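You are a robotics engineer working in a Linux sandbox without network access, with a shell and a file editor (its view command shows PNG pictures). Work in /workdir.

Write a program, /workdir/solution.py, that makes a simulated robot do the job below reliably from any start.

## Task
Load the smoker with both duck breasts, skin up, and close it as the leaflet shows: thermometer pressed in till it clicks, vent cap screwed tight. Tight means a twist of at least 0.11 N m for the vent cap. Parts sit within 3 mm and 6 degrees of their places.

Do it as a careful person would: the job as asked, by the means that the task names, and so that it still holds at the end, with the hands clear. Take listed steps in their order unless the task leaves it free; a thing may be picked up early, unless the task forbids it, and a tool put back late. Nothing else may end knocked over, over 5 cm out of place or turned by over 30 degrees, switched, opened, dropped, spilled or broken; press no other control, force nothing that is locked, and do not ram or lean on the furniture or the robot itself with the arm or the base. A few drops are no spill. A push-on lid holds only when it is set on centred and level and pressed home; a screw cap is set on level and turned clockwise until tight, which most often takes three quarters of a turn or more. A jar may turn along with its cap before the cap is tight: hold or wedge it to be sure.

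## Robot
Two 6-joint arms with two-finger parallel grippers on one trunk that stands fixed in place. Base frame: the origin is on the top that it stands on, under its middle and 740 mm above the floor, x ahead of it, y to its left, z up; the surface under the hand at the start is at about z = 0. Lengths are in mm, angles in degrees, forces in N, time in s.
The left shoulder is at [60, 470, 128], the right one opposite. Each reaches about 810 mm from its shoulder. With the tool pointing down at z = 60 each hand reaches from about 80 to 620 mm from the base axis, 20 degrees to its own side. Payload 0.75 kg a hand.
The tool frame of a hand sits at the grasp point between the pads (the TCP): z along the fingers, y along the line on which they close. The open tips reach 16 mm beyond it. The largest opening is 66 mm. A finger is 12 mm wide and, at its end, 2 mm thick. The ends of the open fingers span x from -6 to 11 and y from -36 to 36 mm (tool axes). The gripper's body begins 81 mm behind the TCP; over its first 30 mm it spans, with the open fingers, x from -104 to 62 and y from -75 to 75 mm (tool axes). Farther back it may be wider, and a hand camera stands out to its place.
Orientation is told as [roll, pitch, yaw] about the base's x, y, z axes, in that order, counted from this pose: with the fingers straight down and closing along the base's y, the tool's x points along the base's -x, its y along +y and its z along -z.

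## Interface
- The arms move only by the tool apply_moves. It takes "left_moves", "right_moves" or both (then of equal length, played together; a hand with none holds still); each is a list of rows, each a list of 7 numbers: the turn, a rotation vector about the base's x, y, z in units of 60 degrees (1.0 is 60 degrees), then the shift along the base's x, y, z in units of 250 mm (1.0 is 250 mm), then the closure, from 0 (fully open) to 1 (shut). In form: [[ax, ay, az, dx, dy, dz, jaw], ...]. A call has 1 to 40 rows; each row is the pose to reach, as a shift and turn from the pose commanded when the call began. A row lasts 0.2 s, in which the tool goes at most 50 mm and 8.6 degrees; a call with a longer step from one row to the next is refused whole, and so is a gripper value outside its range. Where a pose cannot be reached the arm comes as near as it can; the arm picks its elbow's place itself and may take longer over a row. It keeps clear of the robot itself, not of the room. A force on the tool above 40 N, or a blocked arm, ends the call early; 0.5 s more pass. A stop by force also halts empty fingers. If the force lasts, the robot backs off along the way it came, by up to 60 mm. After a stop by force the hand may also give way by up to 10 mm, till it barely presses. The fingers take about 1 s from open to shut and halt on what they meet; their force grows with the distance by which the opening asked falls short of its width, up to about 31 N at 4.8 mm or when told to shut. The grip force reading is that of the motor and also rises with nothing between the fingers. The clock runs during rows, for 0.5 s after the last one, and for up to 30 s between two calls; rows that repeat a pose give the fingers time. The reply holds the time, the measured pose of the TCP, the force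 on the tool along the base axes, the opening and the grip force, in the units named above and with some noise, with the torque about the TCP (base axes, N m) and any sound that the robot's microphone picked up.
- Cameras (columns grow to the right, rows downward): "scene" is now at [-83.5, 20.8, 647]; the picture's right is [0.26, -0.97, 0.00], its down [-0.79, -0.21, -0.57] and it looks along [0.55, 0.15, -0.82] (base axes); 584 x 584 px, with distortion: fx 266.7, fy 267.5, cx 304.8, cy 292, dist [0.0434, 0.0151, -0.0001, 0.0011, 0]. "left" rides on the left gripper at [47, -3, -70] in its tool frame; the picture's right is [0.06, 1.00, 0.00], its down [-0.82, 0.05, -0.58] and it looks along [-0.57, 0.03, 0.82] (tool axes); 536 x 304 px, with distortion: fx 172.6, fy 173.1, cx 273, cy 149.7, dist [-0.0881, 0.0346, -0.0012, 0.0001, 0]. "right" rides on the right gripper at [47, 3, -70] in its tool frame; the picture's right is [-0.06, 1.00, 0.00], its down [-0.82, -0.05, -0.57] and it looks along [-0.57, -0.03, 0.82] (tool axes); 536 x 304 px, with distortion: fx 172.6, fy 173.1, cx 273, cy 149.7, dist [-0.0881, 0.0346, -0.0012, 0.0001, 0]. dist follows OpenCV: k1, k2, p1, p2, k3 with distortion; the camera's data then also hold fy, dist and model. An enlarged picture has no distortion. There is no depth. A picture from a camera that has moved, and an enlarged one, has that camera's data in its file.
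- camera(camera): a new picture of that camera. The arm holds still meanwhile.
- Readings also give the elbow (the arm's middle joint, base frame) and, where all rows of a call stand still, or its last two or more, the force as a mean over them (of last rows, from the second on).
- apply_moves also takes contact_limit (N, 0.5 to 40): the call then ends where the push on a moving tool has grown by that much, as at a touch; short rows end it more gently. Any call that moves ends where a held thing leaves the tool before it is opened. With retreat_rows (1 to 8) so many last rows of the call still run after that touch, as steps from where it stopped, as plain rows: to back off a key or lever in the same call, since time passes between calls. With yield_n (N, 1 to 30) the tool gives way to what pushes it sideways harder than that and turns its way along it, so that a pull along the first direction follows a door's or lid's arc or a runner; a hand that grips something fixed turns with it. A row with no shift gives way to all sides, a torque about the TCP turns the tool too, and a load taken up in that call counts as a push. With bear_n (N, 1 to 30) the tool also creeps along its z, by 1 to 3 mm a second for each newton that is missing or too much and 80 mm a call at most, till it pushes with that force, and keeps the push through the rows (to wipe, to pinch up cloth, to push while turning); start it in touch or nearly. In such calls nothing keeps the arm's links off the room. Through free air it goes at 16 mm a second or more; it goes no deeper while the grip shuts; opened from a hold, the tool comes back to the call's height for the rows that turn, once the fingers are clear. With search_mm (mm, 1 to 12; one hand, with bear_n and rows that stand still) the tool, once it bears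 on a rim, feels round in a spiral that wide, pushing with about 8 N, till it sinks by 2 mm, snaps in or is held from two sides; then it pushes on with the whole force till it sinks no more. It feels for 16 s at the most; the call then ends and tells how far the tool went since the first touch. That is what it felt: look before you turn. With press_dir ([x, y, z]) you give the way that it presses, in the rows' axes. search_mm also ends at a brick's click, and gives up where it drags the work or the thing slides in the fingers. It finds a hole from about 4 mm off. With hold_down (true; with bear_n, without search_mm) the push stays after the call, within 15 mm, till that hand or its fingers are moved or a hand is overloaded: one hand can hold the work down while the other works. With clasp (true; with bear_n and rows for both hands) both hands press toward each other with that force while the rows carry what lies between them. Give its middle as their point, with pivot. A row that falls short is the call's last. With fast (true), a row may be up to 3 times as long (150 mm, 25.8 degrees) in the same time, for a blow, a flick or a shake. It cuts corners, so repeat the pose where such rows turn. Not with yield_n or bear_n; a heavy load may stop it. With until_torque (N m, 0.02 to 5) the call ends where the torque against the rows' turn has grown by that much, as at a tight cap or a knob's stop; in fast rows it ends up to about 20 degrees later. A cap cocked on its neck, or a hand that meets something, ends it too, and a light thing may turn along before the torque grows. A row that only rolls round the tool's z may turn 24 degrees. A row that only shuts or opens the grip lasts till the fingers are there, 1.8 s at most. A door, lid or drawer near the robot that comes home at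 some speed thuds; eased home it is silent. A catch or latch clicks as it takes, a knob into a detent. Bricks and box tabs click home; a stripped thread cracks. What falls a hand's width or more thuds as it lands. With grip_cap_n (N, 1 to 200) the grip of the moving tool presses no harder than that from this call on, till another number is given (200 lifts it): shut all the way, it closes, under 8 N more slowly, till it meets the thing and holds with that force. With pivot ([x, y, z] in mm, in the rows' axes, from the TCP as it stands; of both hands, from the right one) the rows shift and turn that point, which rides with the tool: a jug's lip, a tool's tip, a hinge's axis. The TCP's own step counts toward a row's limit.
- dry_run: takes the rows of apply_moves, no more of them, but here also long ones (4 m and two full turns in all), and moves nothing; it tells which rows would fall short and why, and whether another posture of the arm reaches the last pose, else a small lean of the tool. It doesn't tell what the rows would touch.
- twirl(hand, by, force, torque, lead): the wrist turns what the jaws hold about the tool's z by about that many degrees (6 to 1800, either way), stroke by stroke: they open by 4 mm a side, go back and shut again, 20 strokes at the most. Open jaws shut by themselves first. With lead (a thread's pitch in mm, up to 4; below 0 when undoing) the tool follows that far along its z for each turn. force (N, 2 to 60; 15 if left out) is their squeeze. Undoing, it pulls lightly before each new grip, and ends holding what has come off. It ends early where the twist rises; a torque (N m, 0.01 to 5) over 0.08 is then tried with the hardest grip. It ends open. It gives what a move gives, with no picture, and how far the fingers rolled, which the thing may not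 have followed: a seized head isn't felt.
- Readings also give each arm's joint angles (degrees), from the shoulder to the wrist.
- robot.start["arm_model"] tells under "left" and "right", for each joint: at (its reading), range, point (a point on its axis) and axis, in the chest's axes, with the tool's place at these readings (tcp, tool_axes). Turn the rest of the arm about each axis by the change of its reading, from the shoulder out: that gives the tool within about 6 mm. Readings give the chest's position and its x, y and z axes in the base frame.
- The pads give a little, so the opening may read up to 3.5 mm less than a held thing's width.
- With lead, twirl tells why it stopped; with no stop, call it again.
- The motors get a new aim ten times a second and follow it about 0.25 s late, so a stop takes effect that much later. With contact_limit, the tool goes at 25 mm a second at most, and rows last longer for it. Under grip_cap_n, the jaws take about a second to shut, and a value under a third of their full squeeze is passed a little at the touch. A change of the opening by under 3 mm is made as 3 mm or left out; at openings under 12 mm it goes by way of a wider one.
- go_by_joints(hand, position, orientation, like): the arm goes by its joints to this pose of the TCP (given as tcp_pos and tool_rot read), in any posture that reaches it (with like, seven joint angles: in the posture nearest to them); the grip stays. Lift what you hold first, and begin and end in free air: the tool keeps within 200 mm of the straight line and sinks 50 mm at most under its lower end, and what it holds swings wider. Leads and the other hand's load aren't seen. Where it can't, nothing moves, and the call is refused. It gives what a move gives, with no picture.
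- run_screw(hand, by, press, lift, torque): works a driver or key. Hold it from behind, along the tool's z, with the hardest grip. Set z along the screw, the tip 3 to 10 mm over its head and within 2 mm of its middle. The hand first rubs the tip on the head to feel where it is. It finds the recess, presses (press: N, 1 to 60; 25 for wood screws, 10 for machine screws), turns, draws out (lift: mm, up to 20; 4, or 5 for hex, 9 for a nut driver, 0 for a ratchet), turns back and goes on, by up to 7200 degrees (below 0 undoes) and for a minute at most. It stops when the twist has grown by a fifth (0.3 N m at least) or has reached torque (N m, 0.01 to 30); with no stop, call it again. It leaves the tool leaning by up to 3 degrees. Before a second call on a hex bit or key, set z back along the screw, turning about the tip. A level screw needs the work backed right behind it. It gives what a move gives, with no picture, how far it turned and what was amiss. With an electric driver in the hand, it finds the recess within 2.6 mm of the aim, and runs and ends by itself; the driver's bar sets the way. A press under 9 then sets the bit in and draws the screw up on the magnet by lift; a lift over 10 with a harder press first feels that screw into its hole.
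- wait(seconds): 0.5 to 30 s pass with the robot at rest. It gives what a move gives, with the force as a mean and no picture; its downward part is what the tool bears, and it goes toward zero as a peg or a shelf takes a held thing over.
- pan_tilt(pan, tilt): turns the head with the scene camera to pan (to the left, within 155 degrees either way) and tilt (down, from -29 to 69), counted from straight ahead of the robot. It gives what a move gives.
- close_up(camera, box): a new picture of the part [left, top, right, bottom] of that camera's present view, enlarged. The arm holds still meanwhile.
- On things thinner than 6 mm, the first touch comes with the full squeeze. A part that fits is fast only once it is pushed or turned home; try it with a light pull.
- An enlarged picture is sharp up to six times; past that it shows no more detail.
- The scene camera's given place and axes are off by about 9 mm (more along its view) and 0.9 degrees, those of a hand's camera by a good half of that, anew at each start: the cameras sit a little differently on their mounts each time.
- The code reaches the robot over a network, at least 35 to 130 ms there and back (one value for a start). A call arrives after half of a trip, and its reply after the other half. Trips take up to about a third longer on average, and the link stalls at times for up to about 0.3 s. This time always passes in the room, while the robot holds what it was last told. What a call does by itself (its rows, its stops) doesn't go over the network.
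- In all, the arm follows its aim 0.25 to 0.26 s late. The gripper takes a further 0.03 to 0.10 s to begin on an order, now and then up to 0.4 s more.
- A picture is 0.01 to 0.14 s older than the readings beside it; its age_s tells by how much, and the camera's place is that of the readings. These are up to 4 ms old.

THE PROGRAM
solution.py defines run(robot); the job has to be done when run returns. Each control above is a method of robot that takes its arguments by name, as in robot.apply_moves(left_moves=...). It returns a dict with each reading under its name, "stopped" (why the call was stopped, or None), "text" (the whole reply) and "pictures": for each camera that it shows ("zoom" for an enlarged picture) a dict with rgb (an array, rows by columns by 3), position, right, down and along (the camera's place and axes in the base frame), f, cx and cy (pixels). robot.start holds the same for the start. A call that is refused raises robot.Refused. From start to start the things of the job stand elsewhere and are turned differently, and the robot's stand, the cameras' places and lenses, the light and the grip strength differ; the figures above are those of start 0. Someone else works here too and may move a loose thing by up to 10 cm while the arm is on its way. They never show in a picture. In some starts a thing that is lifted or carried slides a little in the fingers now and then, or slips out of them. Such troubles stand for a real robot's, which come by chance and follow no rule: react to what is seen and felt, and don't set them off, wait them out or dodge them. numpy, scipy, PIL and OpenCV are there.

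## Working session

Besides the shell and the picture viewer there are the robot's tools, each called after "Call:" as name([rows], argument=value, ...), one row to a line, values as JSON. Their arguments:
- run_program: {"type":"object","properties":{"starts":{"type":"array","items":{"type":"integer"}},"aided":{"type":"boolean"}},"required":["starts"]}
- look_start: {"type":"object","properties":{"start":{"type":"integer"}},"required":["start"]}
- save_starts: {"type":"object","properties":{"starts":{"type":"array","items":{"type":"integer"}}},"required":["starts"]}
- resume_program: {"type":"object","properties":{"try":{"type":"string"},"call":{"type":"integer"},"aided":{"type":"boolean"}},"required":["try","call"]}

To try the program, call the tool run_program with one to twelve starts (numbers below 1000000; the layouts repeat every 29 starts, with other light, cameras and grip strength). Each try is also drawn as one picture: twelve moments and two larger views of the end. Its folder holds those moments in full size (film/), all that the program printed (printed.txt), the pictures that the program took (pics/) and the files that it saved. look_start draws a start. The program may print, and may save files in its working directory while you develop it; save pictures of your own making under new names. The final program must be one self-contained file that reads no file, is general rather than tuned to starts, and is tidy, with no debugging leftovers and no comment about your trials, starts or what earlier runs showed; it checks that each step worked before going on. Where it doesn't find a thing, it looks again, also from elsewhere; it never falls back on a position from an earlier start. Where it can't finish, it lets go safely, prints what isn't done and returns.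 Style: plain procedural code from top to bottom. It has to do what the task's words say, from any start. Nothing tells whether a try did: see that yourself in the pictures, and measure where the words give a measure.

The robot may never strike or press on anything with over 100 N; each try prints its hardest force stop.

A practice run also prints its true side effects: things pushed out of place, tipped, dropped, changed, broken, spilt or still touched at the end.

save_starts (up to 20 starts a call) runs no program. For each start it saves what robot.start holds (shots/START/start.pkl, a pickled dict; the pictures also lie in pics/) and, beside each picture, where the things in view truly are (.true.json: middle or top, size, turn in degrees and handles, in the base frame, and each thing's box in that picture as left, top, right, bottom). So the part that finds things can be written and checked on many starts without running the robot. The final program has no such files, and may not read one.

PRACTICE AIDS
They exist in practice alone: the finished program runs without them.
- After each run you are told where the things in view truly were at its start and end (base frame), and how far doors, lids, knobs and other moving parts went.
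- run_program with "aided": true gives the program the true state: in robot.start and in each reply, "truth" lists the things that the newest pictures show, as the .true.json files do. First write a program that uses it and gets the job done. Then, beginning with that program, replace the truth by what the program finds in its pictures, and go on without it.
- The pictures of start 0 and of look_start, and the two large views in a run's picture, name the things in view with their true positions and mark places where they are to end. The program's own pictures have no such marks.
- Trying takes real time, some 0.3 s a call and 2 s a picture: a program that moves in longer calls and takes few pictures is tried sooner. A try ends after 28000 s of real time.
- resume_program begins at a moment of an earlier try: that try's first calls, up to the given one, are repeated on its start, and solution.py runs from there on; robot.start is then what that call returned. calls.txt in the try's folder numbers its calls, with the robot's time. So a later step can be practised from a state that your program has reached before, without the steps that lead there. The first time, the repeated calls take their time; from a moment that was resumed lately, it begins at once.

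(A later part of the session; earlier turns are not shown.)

```bash
cd /workdir/dev; cat src/70_act.py src/80_close.py; cat harness.py mock.py exp7.py exp11.py
```

```text
# ---------------------------------------------------------------- taking and putting

# Per kind: the heights over its seat of the last pause and of the release, and its weight.
LOWERING = {'cup': (9, -0.5, 0.8), 'puck': (14, -0.5, 0.2), 'tray': (5, 1, 4), 'rack': (5, 1, 2), 'duck': (7, 2, 2),
            'lid': (11, -0.5, 4), 'cap': (12, -0.5, 0.3), 'thermometer': (37, 21, 0.5)}
UNGUIDED = ('tray', 'rack', 'duck')


def calibrate_fingers(hand):
    """Find the hand camera's place from the fingers' edges."""
    views = []
    for width in (26, 66):
        edges = finger_edges(set_jaw(hand, width))
        views += [(snap(hand, box), edges) for box in (None, (170, 90, 375, 207))]
    state['mount'][hand] = inv(read_pose(state['reply'], hand)) @ camera_pose(views[-1][0])
    return measure_fingers(hand, views)


def holds(name):
    width = GRIPS[kind_of(name)][1]
    return holder(name) is not None and abs(state['reply'][holder(name) + '_width'] - width + 1.5) < 4.5


def close_in(name, hand, grasp):
    """Bring the open fingers round a part under the hand's camera. Fails if the part isn't there any more."""
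    travel(hand, where(name) @ grasp @ shift(z=-70))
    set_jaw(hand, openings(kind_of(name))[0])
    if not all(look(hand, name)):
        return False
    for _ in range(3):
        align(hand, where(name) @ grasp @ shift(z=-32), 1.5, 1.5)
        loosen(name, [1, 1, 0.3, 0.3, 0.3, 1])
        if not all(look(hand, name)):
            return False
        if apart(where(hand), where(name) @ grasp @ shift(z=-32))[0] < 2.5:
            break
    glide(hand, where(name) @ grasp, step=12, free=False)
    if not all(look(hand, name)):
        return False
    goal = where(name) @ grasp
    if apart(where(hand), goal)[0] > 1.5:
        align(hand, shift(z=where(hand)[2, 3] - goal[2, 3]) @ goal, 1.2, 2.5)
    return True


def take(name, hand, grasp, lift):
    if not close_in(name, hand, grasp):
        return False
    set_jaw(hand, 0, grip_cap_n=GRIPS[kind_of(name)][2])
    set_part(name, where(name), [1.2, 1.2, 1.0, 2, 2.5, 2], hand)
    if holds(name):
        expect_load(hand, LOWERING[kind_of(name)][2])
        glide(hand, within_reach(hand, shift(z=lift) @ where(hand)), step=14)
    return holds(name) and look(hand, name)[0] is not False


def offset(name, target):
    """How far a part is from its target: sideways, upward and by angle."""
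    T = inv(target) @ where(name)
    return norm(T[:2, 3]), T[2, 3], tilt_of(T) if kind_of(name) in ROUND else apart(target, where(name))[1]


def rise(hand, height):
    glide(hand, within_reach(hand, shift(z=height) @ where(hand)), step=14)


def let_go(name, carrier=None):
    hand = holder(name)
    set_part(name, where(name), [2, 2, 2, 2, 2, 1.5], carrier)
    set_jaw(hand, openings(kind_of(name))[1], grip_cap_n=200)
    rise(hand, max(hover_height(name, where(name)), 40))


def watch(name, carrier):
    """Look at a held part and at its carrier. Tells whether both are about where they were expected."""
    loosen(name, [0.6, 0.1, 0.6, 0.2, 1.2, 0.4])
    answers = list(zip(look(holder(name), carrier, name), look('scene', carrier, name)))
    return all(any(pair) for pair in answers)


def steer(name, carrier, seat, lift, near):
    """Bring a held part to this height over its seat, which is given in the carrier's frame."""
    hand = holder(name)
    for _ in range(5):
        goal = shift(z=lift) @ where(carrier) @ seat @ inv(state['poses'][name])
        align(hand, goal, near * 0.7, 1.5 if kind_of(name) in ROUND else 0.8, state['poses'][name][:3, 3])
        if not (holds(name) and watch(name, carrier)):
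            return False
        side, up, angle = offset(name, where(carrier) @ seat)
        if side < near and abs(up - lift) < 2 * near and angle < 2:
            break
    return side < 2 * near


def put(name, carrier, seat):
    """Lower a held part on to its seat."""
    hand, (pause, release, _) = holder(name), LOWERING[kind_of(name)]

    def goal(lift):
        return shift(z=lift) @ where(carrier) @ seat @ inv(state['poses'][name])

    hover = hover_height(name, where(carrier) @ seat)
    travel(hand, goal(hover))
    if not (holds(name) and watch(name, carrier) and steer(name, carrier, seat, hover, 1.6)):
        return False
    for _ in range(4):
        glide(hand, goal(pause), step=12)
        if not steer(name, carrier, seat, pause, 0.9):
            return False
        if kind_of(name) in UNGUIDED:
            return steer(name, carrier, seat, release, 0.9)
        for sway in (0, 1.5, 2.5):
            bottom = goal(release - sway)
            round_about = [shift(sway * np.cos(a), sway * np.sin(a)) @ bottom for a in np.arange(14) * np.pi / 6 if sway]
            move(hand, straight(where(hand), bottom) + round_about + [bottom] * bool(sway), step=6, free=False)
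            if not (holds(name) and watch(name, carrier)):
                return False
            side, up, angle = offset(name, where(carrier) @ seat)
            if side < 2.5 and up < release + 3.5:
                return True
            if side > 3.5:
                break
    return False


# ---------------------------------------------------------------- pressing and screwing

def easiest(poses):
    """Of tool poses with their costs, the hand and the pose that are easiest to reach from above."""
    cost, hand, number = min((extra + max(strain(hand, T), strain(hand, shift(z=40) @ T)), hand, number)
                             for hand in HANDS for number, (T, extra) in enumerate(poses))
    return (hand, number) if cost < np.inf else (None, None)


def press_thermometer():
    """Push the dial straight down with the shut fingertips till it clicks."""
    name = 'thermometer'
    ways = [turn(z=azimuth) @ turn(y=lean) @ DOWN for azimuth in range(0, 360, 15) for lean in range(-42, 43, 4) if abs(lean) > 5]
    tips = [min(FINGER[:2], key=lambda corner: carry(way, corner)[2]) for way in ways]

    def pose(number):
        return shift(*carry(where(name), np.array([0, 0, 49.7]))) @ ways[number] @ shift(*-tips[number])

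    hand, number = easiest([(pose(i), (tilt_of(way @ DOWN) / 12) ** 2) for i, way in enumerate(ways)])
    if hand is None:
        return False
    tip = tips[number]
    make_room(hand)
    travel(hand, shift(z=40) @ pose(number))
    set_jaw(hand, 66)
    if not all(seen is not False for seen in look(hand, 'lid', name)):
        return False
    set_jaw(hand, 0, grip_cap_n=200)
    align(hand, shift(z=5) @ pose(number), 1.0, 2.0, tip)
    glide(hand, shift(z=-2) @ pose(number), step=5, free=False)
    state['heard'].clear()
    force, sense = 5, state['drive'][hand]['sense']
    for _ in range(30):
        q, height = state['q'][hand], carry(where(hand), tip)[2]
        if not send(hand, [q + lag(hand, q, sense) + give(hand, q, [0, 0, -force], tip)], step=8) or 'click' in state['heard']:
            break
        force += 3 * (height - carry(where(hand), tip)[2] < 1.5)
        if force > 36:
            break
    rise(hand, 45)
    set_jaw(hand, 66)
    loosen(name, [1, 1, 12, 2, 2, 1])
    look(hand, 'lid', name)
    return 'click' in state['heard']


def twist_felt(hand):
    return -np.array(state['reply'][hand + '_moment']) @ where(hand)[:3, 2]


def tighten_cap():
    """Turn the cap clockwise, stroke by stroke, till it is tight."""
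    name = 'cap'
    ways = [grasp_pose(name, azimuth, 0) for azimuth in range(0, 360, 5)]
    set_part(name, shift(*where(name)[:3, 3]), [1, 1, 1, 0.5, 0.5, 0], 'lid')
    rated = [(strain(hand, where(name) @ way) + abs(joints(hand, where(name) @ way)[5] + 145) / 10, hand, i) for hand in HANDS for i, way in enumerate(ways)]
    cost, hand, number = min(rated)
    make_room(hand)
    if cost == np.inf or not close_in(name, hand, ways[number]):
        return False
    for _ in range(9):
        set_jaw(hand, 0, grip_cap_n=state.get('squeeze', 20))
        while state['q'][hand][5] < 148:
            send(hand, [state['drive'][hand]['command'] + [0, 0, 0, 0, 0, 8]])
            if state['hook'](hand):
                break
        else:
            set_jaw(hand, 50, grip_cap_n=200)
            send(hand, [state['drive'][hand]['command'] + [0, 0, 0, 0, 0, -145 - state['q'][hand][5]]])
            loosen(name, [0.5, 0.5, 1, 0.3, 0.3, 0])
            look(hand, name)
            align(hand, where(name) @ ways[number], 1.2, 2.0)
            continue
        break
    set_jaw(hand, 50, grip_cap_n=200)
    rise(hand, 45)
    return True


from off import *
LOG=open('log.txt','w'); N=[0]; VIEWS=[]
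os.makedirs('ov',exist_ok=True)
def pr(*a): print(f"[{state['reply'].get('t',0):.0f}]",*a,file=LOG,flush=True)
def f1(v): return ' '.join(f'{x:.1f}' for x in np.ravel(v))
def wrap(name,after):
    g=getattr(P,name)
    def w(*a,**k):
        r=g(*a,**k); after(r,*a,**k); return r
    setattr(P,name,w); globals()[name]=w
_fit=P.fit; LAST={}
def fitw(views,T,root,*a,**k):
    r=_fit(views,T,root,*a,**k); LAST.update(T0=T,T=T@twist(root@r[0]),sup=r[2],m=norm(r[0]),d=root@r[0]); return r
P.fit=fitw
_snap=P.snap
def snapw(cam,box=None):
    p=_snap(cam,box); N[0]+=1; p['no']=N[0]; return p
P.snap=snapw
def m_after(r,p,cam,name,*a,**k):
    q=LAST['sup'].mean() if len(LAST['sup']) else 0; sc=screens_for(name,cam+' camera')
    if 'no' not in p: return
    pr(f"  see#{p['no']} {cam[0]} {name} {'ok' if r else 'FAIL' if r is False else 'none'} q{q:.2f} n{len(LAST['sup'])} m{LAST['m']:.1f} d {f1(LAST['d'])}")
    p['ov']=overlay(p,kind_of(name),LAST['T'],sc,im=p.get('ov'),col=(0,0,255) if 'ov' not in p else (0,255,0))
    im=p['ov'].copy(); cv2.putText(im,f"#{p['no']} {name} {q:.2f} t{state['reply'].get('t',0):.0f}",(4,16),0,.5,(0,255,255),1); cv2.imwrite(f"ov/{p['no']:03d}.jpg",im)
    VIEWS.append(dict(no=p['no'],name=name,cam=cam,T=LAST['T'],T0=LAST['T0'],q=q,ok=bool(r),sc=sc,f=p['f'],cx=p['cx'],cy=p['cy'],mask=np.packbits(p['mask']),held=holder(name),W=where(name)))
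wrap('measure',m_after)
DRV=[]
def r_after(r,reply):
    if 'drive' in state: DRV.append({h:(state['drive'][h].get('command',state['q'][h]).copy(),state['q'][h].copy(),reply[h+'_wrist_force'],reply[h+'_moment'],reply['t']) for h in HANDS})
    if reply.get('stopped'): pr('  STOP',reply['stopped'])
    t=reply.get('text','')
    for l in t.split('\n'):
        if any(w in l.lower() for w in('heard','click','thud','crack','short','felt')): pr('  TEXT',l[:200])
wrap('note_reply',r_after)
_sj=P.set_jaw
def set_jaw(h,w,**k):
    T=where(h); r=_sj(h,w,**k); pr(f"  jaw {h[0]} {w:.0f} -> {r} F{state['reply'][h+'_gripper_force']} moved {f1((where(h)-T)[:3,3])}"); return r
P.set_jaw=set_jaw
wrap('offset',lambda r,n,T: pr('  off',n,f1(r),'xy',f1((inv(where('pan'))@where(n))[:2,3]),'F',(state['reply'][holder(n)+'_wrist_force'][2],round(state['errors'][SLOT[holder(n)][16]],2)) if holder(n) else ''))
for n in('take','put','calibrate_fingers'):
    if hasattr(P,n): wrap(n,lambda r,*a,n=n,**k: pr(n,[x for x in a if isinstance(x,str)],r))
def dump(): pickle.dump(VIEWS,open('views.pkl','wb')); pickle.dump(DRV,open('drv.pkl','wb'))
def report(robot):
    r=robot.close_up(camera='scene',box=[0,0,584,584]); N[0]+=1
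    if not r.get('truth'): return
    tr=truths(r['truth']); pan=truepose(tr['pan'])
    for n,t in tr.items():
        d=inv(pan)@truepose(t); d=d if abs(yaw_of(inv(pan)@where('pan')))<90 else turn(z=180)@d
        if n!='pan' and norm(d[:2,3])<125: pr('TRUE',n,f1(d[:3,3]),f"yaw {yaw_of(d):.0f} tilt {t['tilt']}")
# kinematic stand-in for the robot: catches exceptions and planning failures. python mock.py MODULE layout...
import sys,os,importlib
os.makedirs('/tmp/mock_start99',exist_ok=True); os.chdir('/tmp/mock_start99'); sys.path.insert(0,'/workdir/dev')
from off import *
from scipy.spatial.transform import Rotation as Ro
class Mock:
    class Refused(Exception): pass
    def __init__(s,k):
        s.start=pickle.load(open(f'/workdir/shots/{k}/start.pkl','rb')); s.truth=json.load(open(f'/workdir/shots/{k}/pics/000_scene.true.json'))['things']
        s.T={h:read_pose(s.start,h) for h in HANDS}; s.jaw={h:0 for h in HANDS}; s.t=0; s.n=0
    def reply(s):
        r=dict(t=s.t,stopped=None,text='heard: click',truth=s.truth); s.n+=1
        for h in HANDS:
            q=joints(h,s.T[h]); d=state['drive'][h]
            T=links(h,q-lag(h,q,d['sense']))[2] if 'sense' in d else s.T[h]
            w=66*(1-s.jaw[h]); tip=carry(where(h),np.array([2,0,12.]))
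            for n in state['poses']:
                k=kind_of(n)
                if k in GRIPS and (holder(n)==h or distance(SOLIDS[k],carry(inv(where(n)),tip[None]))[0]<(22 if k=='cup' else 1)): w=max(w,GRIPS[k][1]-1)
            r.update({h+'_tcp_pos':T[:3,3].tolist(),h+'_tool_rot':Ro.from_matrix((T@DOWN)[:3,:3]).as_euler('xyz',degrees=True).tolist(),h+'_width':w,h+'_gripper_force':0,h+'_wrist_force':[0,0,0],h+'_moment':[0,0,.3*(q[5]>60)]})
        return r
    def apply_moves(s,**k):
        for h in HANDS:
            rows=k.get(h+'_moves')
            if not rows: continue
            assert len(rows)<=40; T0=s.T[h]
            for r in rows:
                T=turn(*np.array(r[:3])*60)@shift(*-T0[:3,3])@T0; T[:3,3]=T0[:3,3]+np.array(r[3:6])*250
                d,a=apart(T,s.T[h]); assert d<50.01 and a<8.61,(d,a); assert 0<=r[6]<=1
                q=joints(h,T)
                if apart(links(h,q)[2],T)[0]>1 or abs(q[5])>179 or q[4]>129 or q[1]>73: print('  OUT OF REACH',h,q,T[:3,3])
                s.T[h]=T; s.jaw[h]=r[6]; s.t+=.2
        s.t+=.6; return s.reply()
    def go_by_joints(s,hand,position,orientation): s.T[hand]=shift(*position)@DOWN; return s.reply()
    def wait(s,seconds): s.t+=seconds; return s.reply()
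    def close_up(s,camera,box):
        r=s.reply(); p=dict(s.start['pictures'][camera])
        if camera!='scene':
            C=read_pose(r,camera)@state['mount'][camera]; p.update(position=C[:3,3],right=C[:3,0],down=C[:3,1],along=C[:3,2])
        r['pictures']={'zoom':p}; return r
P.measure=lambda *a,**k: True
P.measure_fingers=lambda *a,**k: True
M=importlib.import_module(sys.argv[1])
import harness
P.measure=lambda *a,**k: True
for k in sys.argv[2:]:
    R=Mock(int(k)); t=time.time(); harness.LOG.seek(0); harness.LOG.truncate()
    if hasattr(M,'mocked'): M.mocked(R)
    M.run(R); L=open('log.txt').read()
    print('==',k,f'{R.t:.0f}s {R.n} calls cpu {time.time()-t:.0f}',' | '.join(l.split('] ')[1] for l in L.split('\n') if any(w in l for w in('WAY','no way','False','PRESS','TIGHT','NOT'))))
    if 'Traceback' in L: print(L[L.index('Traceback'):][-900:])
from harness import *
import traceback
START=int(os.getcwd().split('start')[-1])
def refresh(robot,only=None):
    r=robot.close_up(camera='scene',box=[0,0,584,584]); N[0]+=1; tr=truths(r['truth'])
    for n,t in tr.items():
        if only and kind_of(n) not in(kind_of(only),'pan') or n in state['fitted'] or holder(n): continue
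        T=truepose(t)
        if n=='pan' and only:
            if apart(T,where(n))[0]<5: continue
        set_part(n,T,[3,3,.3,.15,.15,2] if n=='pan' else [5,5,2,2,2,3])
def txt(h):
    r=state['reply']; T=where(h); d=state['drive'][h]
    pr('   R',f1(T[:3,3]),'F',r[h+'_wrist_force'],'Mz %.3f'%twist_felt(h),'q5 %.1f lag %.2f'%(state['q'][h][5],d['command'][5]-state['q'][h][5]),'w',r[h+'_width'],r[h+'_gripper_force'],r['stopped'] or '')
HI=[0]
def hook(h):
    txt(h); HI[0]+=twist_felt(h)>.17
    return HI[0]>=8 or 'crack' in state['heard']
_send=P.send; TR=[False]
def sendw(h,*a,**k):
    r=_send(h,*a,**k)
    if TR[0]: txt(h)
    return r
P.send=sendw
def run(robot):
  try:
    begin(robot); state['hook']=hook; state['squeeze']=(8,14,200)[START%3]
    for h in HANDS: home(h)
    for h in HANDS: calibrate_fingers(h)
    refresh(robot)
    pr(look('scene','pan')); c=where('pan')[:3,3]
    for h in HANDS:
        a=np.degrees(np.arctan2(*(c-SHOULDER[h])[1::-1]))
        for da,z in((0,200),(60,170)):
            travel(h,shift(c[0],c[1],z)@turn(z=a+da)@shift(x=-30)@DOWN); look(h,'pan')
        park(h)
    for n in ['lid','thermometer','cap']:
      carrier=SEATS[kind_of(n)][0]
      for attempt in range(3):
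        S=seats(n); TS=[where(carrier)@x for x in S]; ex=[0]*len(S)
        if n=='lid': ex=[min(strain(h,T@shift(VENT,0,45)@turn(z=a)@DOWN) for a in(0,90,-90) for h in HANDS)+(T@[VENT,0,0,1])[0]/200 for T in TS]
        w=best_ways(n,[holder(n)],[(inv(state['poses'][n]),0)],list(zip(TS,ex))) if holder(n) else best_ways(n,HANDS,grasps(kind_of(n)),list(zip(TS,ex)))
        if not w: pr('no way',n); break
        c,h,g,k=w[0]; pr('WAY',n,h,c,tilt_of(g@DOWN))
        if not((holder(n) or take(n,h,g,hover_height(n,where(n)))) and put(n,carrier,S[k])):
            if holder(n) and not holds(n): let_go(n)
            rise(h,60); park(h); refresh(robot,n); look('scene','pan'); continue
        let_go(n,carrier); state['fitted'].add(n); set_jaw(h,66); look(h,carrier,n); offset(n,where(carrier)@S[k])
        park(h); look('scene',carrier,n); offset(n,where(carrier)@S[k]); report(robot)
        if n=='thermometer': TR[0]=True; pr('PRESS',press_thermometer()); TR[0]=False; offset(n,where(carrier)@S[k])
        if n=='cap': pr('TIGHT',tighten_cap())
        for h in HANDS: park(h)
        report(robot)
        break
      if n not in state['fitted'] and n=='lid': break
  except Exception: pr(traceback.format_exc())
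  dump()
from harness import *
import traceback
def run(robot):
  out=[]
  def keep(p,tag,cam):
    os.makedirs('sv',exist_ok=True); cv2.imwrite(f"sv/{p['no']:03d}.png",p['rgb'][:,:,::-1])
    out.append(dict({k:v for k,v in p.items() if k not in('rgb','gradients','mask','ov')},tag=tag,cam=cam,C=where(cam+' camera'),mask=np.packbits(robot_mask(p,cam)))); return out[-1]
  try:
    begin(robot)
    for h in HANDS: home(h)
    for h in HANDS: calibrate_fingers(h)
    S=[keep(p,'tile','scene') for p in survey()]
    TR=robot.close_up(camera='scene',box=[0,0,584,584])['truth']; tr=truths(TR)
    pickle.dump(dict(pics=[{k:v for k,v in p.items() if k!='mask'} for p in S],truth=TR,reply={k:v for k,v in state['reply'].items() if k!='pictures'}),open('survey.pkl','wb'))
    for n,t in tr.items(): set_part(n,truepose(t),[3,3,.3,.15,.15,2] if n=='pan' else [5,5,2,2,2,3])
    look('scene','pan')
    names=[n for n in('cup','puck','cap','thermometer','duck1','duck2') if n in tr]
    for n in names: keep(snap_around('scene',np.array([tr[n]['centre']],float),55 if 'duck' not in n else 85),n,'scene')
    for n in names:
        c=np.array(tr[n]['centre'],float); h='left' if n in('cup','puck') else 'right'
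        a=np.degrees(np.arctan2(*(c-SHOULDER[h])[1::-1]))
        T=shift(*c)@turn(z=a)@DOWN@shift(55,0,-90)
        travel(h,T); keep(snap(h),n+'w',h); keep(snap_around(h,c[None],55 if 'duck' not in n else 85),n,h)
    for h in HANDS: park(h)
  except Exception: pr(traceback.format_exc())
  pickle.dump((out,tr),open('out.pkl','wb'))
```

```bash
cd /workdir/dev; sed -i 's/keep(snap(h),n+/keep(P.snap(h),n+/' exp11.py; ./build.sh; python mock.py exp11 10 25; cat ../solution.py; cat off.py; cat sur.py; cat t_det.py; cat sv.py
```

```text
== 10 24s 54 calls cpu 1 
== 25 24s 52 calls cpu 1 
import sys; sys.path.insert(0,'/workdir/dev')
from exp11 import run
# offline helpers
import os; os.environ['OMP_NUM_THREADS']=os.environ['OPENBLAS_NUM_THREADS']='1'
import sys,pickle,time,types,glob,json
import numpy as np, cv2
import prog as P
from prog import *
from mont import mont,lab,load,load2,pic
np.set_printoptions(precision=1,suppress=True,linewidth=200)
NAMES={'smoker pan':'pan','steel cup':'cup','oak chip puck':'puck','drip tray':'tray','wire rack':'rack','duck breast':'duck','smoker lid':'lid','dial thermometer':'thermometer','vent cap':'cap'}
def truepose(t,az=None):
    R=turn(z=t['yaw'])
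    if t['tilt']>170: R=R@turn(x=180)
    return shift(*t['centre'])@R@shift(z=-t['size'][2]/2)
def truths(tr):
    out={}
    for t in tr:
        n=NAMES.get(t['name'])
        if n=='duck': n='duck2' if 'duck1' in out else 'duck1'
        if n: out[n]=t
    return out
def overlay(p,kind,T,screens=(),im=None,col=(0,0,255),sc=1,g=.7,edges=None):
    if im is None: im=cv2.resize((255*(p['rgb'][:,:,::-1]/255.)**g).astype(np.uint8),None,fx=sc,fy=sc,interpolation=cv2.INTER_CUBIC)
    _,px,_=samples(p,P.EDGES[kind] if edges is None else edges,P.SOLIDS.get(kind,()),screens,T)
    for u in px: cv2.circle(im,tuple(np.round(((u+.5)*sc-.5)*8).astype(int)),8,col,-1,cv2.LINE_AA,3)
    return im
def fake(run):
    s=int(run.split('start')[1]); 
    st=pickle.load(open(f'/workdir/shots/{s%29}/start.pkl','rb'))
    for c in('scene','left','right'):
        j=json.load(open(f'/workdir/runs/{run}/pics/000_{c}.json')); st['pictures'][c].update({k:j[k] for k in('f','cx','cy') if k in j})
    begin(types.SimpleNamespace(start=st)); return st
def enter(p):
    state['reply']=p['r']
    for h in HANDS: note_joints(h,joints(h,read_pose(p['r'],h)))
    if p['cam']=='scene': state['head']=camera_pose(p)
    else: note_joints(p['cam'],joints(p['cam'],camera_pose(p)@inv(state['mount'][p['cam']])))
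def plot(panels,out='a',W=1200,H=170,grid=0.5):
    ims=[]
    for series in panels:
        im=np.full((H,W,3),255,np.uint8); al=np.concatenate([np.ravel(s) for s in series]); lo,hi=np.nanmin(al),np.nanmax(al); lo-=.05*(hi-lo)+1e-6; hi+=.05*(hi-lo)
        Y=lambda v:int(H-(v-lo)/(hi-lo)*H)
        for g in np.arange(np.ceil(lo/grid)*grid,hi,grid): cv2.line(im,(0,Y(g)),(W,Y(g)),(220,220,220)); cv2.putText(im,f'{g:.1f}',(0,Y(g)),0,.35,(0,0,0))
        for s,c in zip(series,[(0,0,0),(0,0,255),(255,0,0),(0,160,0),(200,0,200),(0,150,200)]):
            pts=np.array([(30+(W-40)*i//max(len(s)-1,1),Y(v)) for i,v in enumerate(s)]); cv2.polylines(im,[pts],False,c,1,cv2.LINE_AA)
            for q in pts: cv2.circle(im,tuple(q),2,c,-1)
        im[-1]=0; ims.append(im)
    cv2.imwrite(f'/workdir/view/{out}.png',np.vstack(ims))
from off import *
RUNS=[f'008_start{s}' for s in (29,31,33,34,35,36,39,43,44,46,54,55)]
def tiles(run):
    if os.path.exists(f'/workdir/runs/{run}/survey.pkl'):
        S=pickle.load(open(f'/workdir/runs/{run}/survey.pkl','rb')); fake(run); out=[]
        for p in S['pics']:
            p=dict(p); p['rgb']=cv2.imread(f"/workdir/runs/{run}/sv/{p['no']:03d}.png")[:,:,::-1].copy(); out.append(p)
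        state['reply']=S['reply']; state['head']=camera_pose(out[0])
        for h in HANDS: note_joints(h,joints(h,read_pose(S['reply'],h)))
        return out,S['truth']
    L=load2(run); fake(run); T=[pic(p) for p in L if p['tag']=='tile']; enter(T[0])
    return T,[p for p in L if p['tag']=='wide'][0]['truth']
def rectify(pics,z=15,cell=1.5):
    xs=np.arange(620,-40,-cell); ys=np.arange(760,-700,-cell); X,Y=np.meshgrid(xs,ys,indexing='ij'); W=np.stack([X,Y,0*X+z],-1)
    out=np.zeros(X.shape+(3,),np.uint8)
    for p in pics:
        u=project(p,carry(inv(camera_pose(p)),W)).astype(np.float32); h,w=p['rgb'].shape[:2]
        ok=(u>0).all(-1)&(u[...,0]<w-1)&(u[...,1]<h-1); out[ok]=cv2.remap(p['rgb'],u,None,cv2.INTER_LINEAR)[ok]
    return out[:,:,::-1]
if __name__=='__main__':
    mont([rectify(tiles(r)[0]) for r in [RUNS[int(i)] for i in sys.argv[1:]]],2,'a')
from sur import *
ORDER=['pan','lid','tray','rack','duck1','duck2','cup','cap','puck','thermometer','holder']
ims=[]
for r in [RUNS[int(i)] for i in sys.argv[1:]] or RUNS:
    pics,TR=tiles(r); tr=truths(TR); t0=time.time(); out=f"{int(r.split('start')[1])%29:2d}"
    for n in ORDER:
        if n=='lid': find_leaflet(pics); out+=f" leaf{state['fixtures']['leaflet'][1][:2,3]-([t['centre'][:2] for t in TR if 'leaf' in t['name']]+[0])[0]}"
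        k=kind_of(n); R=detect(n,pics,'scene',0 if k=='pan' else 4.5)
        if k=='holder': out+=f' hold {R[0][2]:.2f} {R[0][3]:.2f}'; continue
        ts=[t for m,t in tr.items() if kind_of(m)==k]
        def near(T): 
            t=min(ts,key=lambda t:norm(carry(T,np.array([0,0,t['size'][2]/2]))-t['centre'])); return norm(carry(T,np.array([0,0,t['size'][2]/2]))-t['centre']),t
        good=[bool(ts) and near(x[1])[0]<42 for x in R]; other=max([x[0] for x,g in zip(R,good) if not g] or [0])
        T=R[0][1]; out+=f" {n[:4]}{'' if good[0] else '!!!'} {R[0][2]:.2f}+{R[0][3]:.2f}"+(f"/{other:.2f}" if other else '')
        if not good[0] or '(' in out[-1:]:
          for x in R[:3]:
            V=inv(where('scene camera')); c=carry(V@x[1],np.array([0,0,20.])); p=min(pics,key=lambda p:abs(project(p,c)-292).max()); u=project(p,c); w=300 if k in('lid','pan','tray','rack') else 100
            ims.append(cv2.resize(cv2.getRectSubPix(overlay(p,k,V@x[1],g=1),(w,w),tuple(map(float,u))),(300,300))); cv2.putText(ims[-1],f'{out[:2]} {k} {x[2]:.2f} {x[3]:.2f}',(2,14),0,.5,(0,255,255),1)
        if good[0]:
            t=near(T)[1]; dy=(yaw_of(T)-t['yaw']+180)%360-180
            if abs(tilt_of(T)-t['tilt'])>8: out+=f"(tilt {tilt_of(T):.0f} vs {t['tilt']})"
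            if k=='lid' and abs(dy)>5: out+=f'(yaw {dy:.0f})'
            set_part(n,T,slack(k))
    print(out,f'{time.time()-t0:.0f}s',flush=True)
if ims: mont(ims,6,'a')
# python sv.py scale cols run:no run:no ...
from vv import *
ims=[]; C={}
for a in sys.argv[3:]:
    r,no=a.split(':'); r=glob.glob(f'../runs/{r[:3]}_start{r[4:]}')[0].split('/')[-1]
    V=C.get(r) or C.setdefault(r,loadviews(r)); vs=[v for v in V if v['no']==int(no)]; p=vpic(vs[0]); im=None; sc=float(sys.argv[1])
    for v,c in zip(vs,[(0,0,255),(0,255,0),(255,0,255)]): im=overlay(p,kind_of(v['name']),v['T'],v['sc'],im=im,col=c,sc=sc)
    if vs[0]['cam']=='scene': im=cv2.resize(im,None,fx=.8,fy=.8,interpolation=cv2.INTER_AREA); im=im[(len(im)-int(380*sc))//2:][:int(380*sc)].copy()
    cv2.putText(im,a+' '+' '.join(f"{v['name']} {v['q']:.2f}" for v in vs),(4,16),0,.5,(0,255,255),1); ims.append(im)
mont(ims,int(sys.argv[2]),'a')
```

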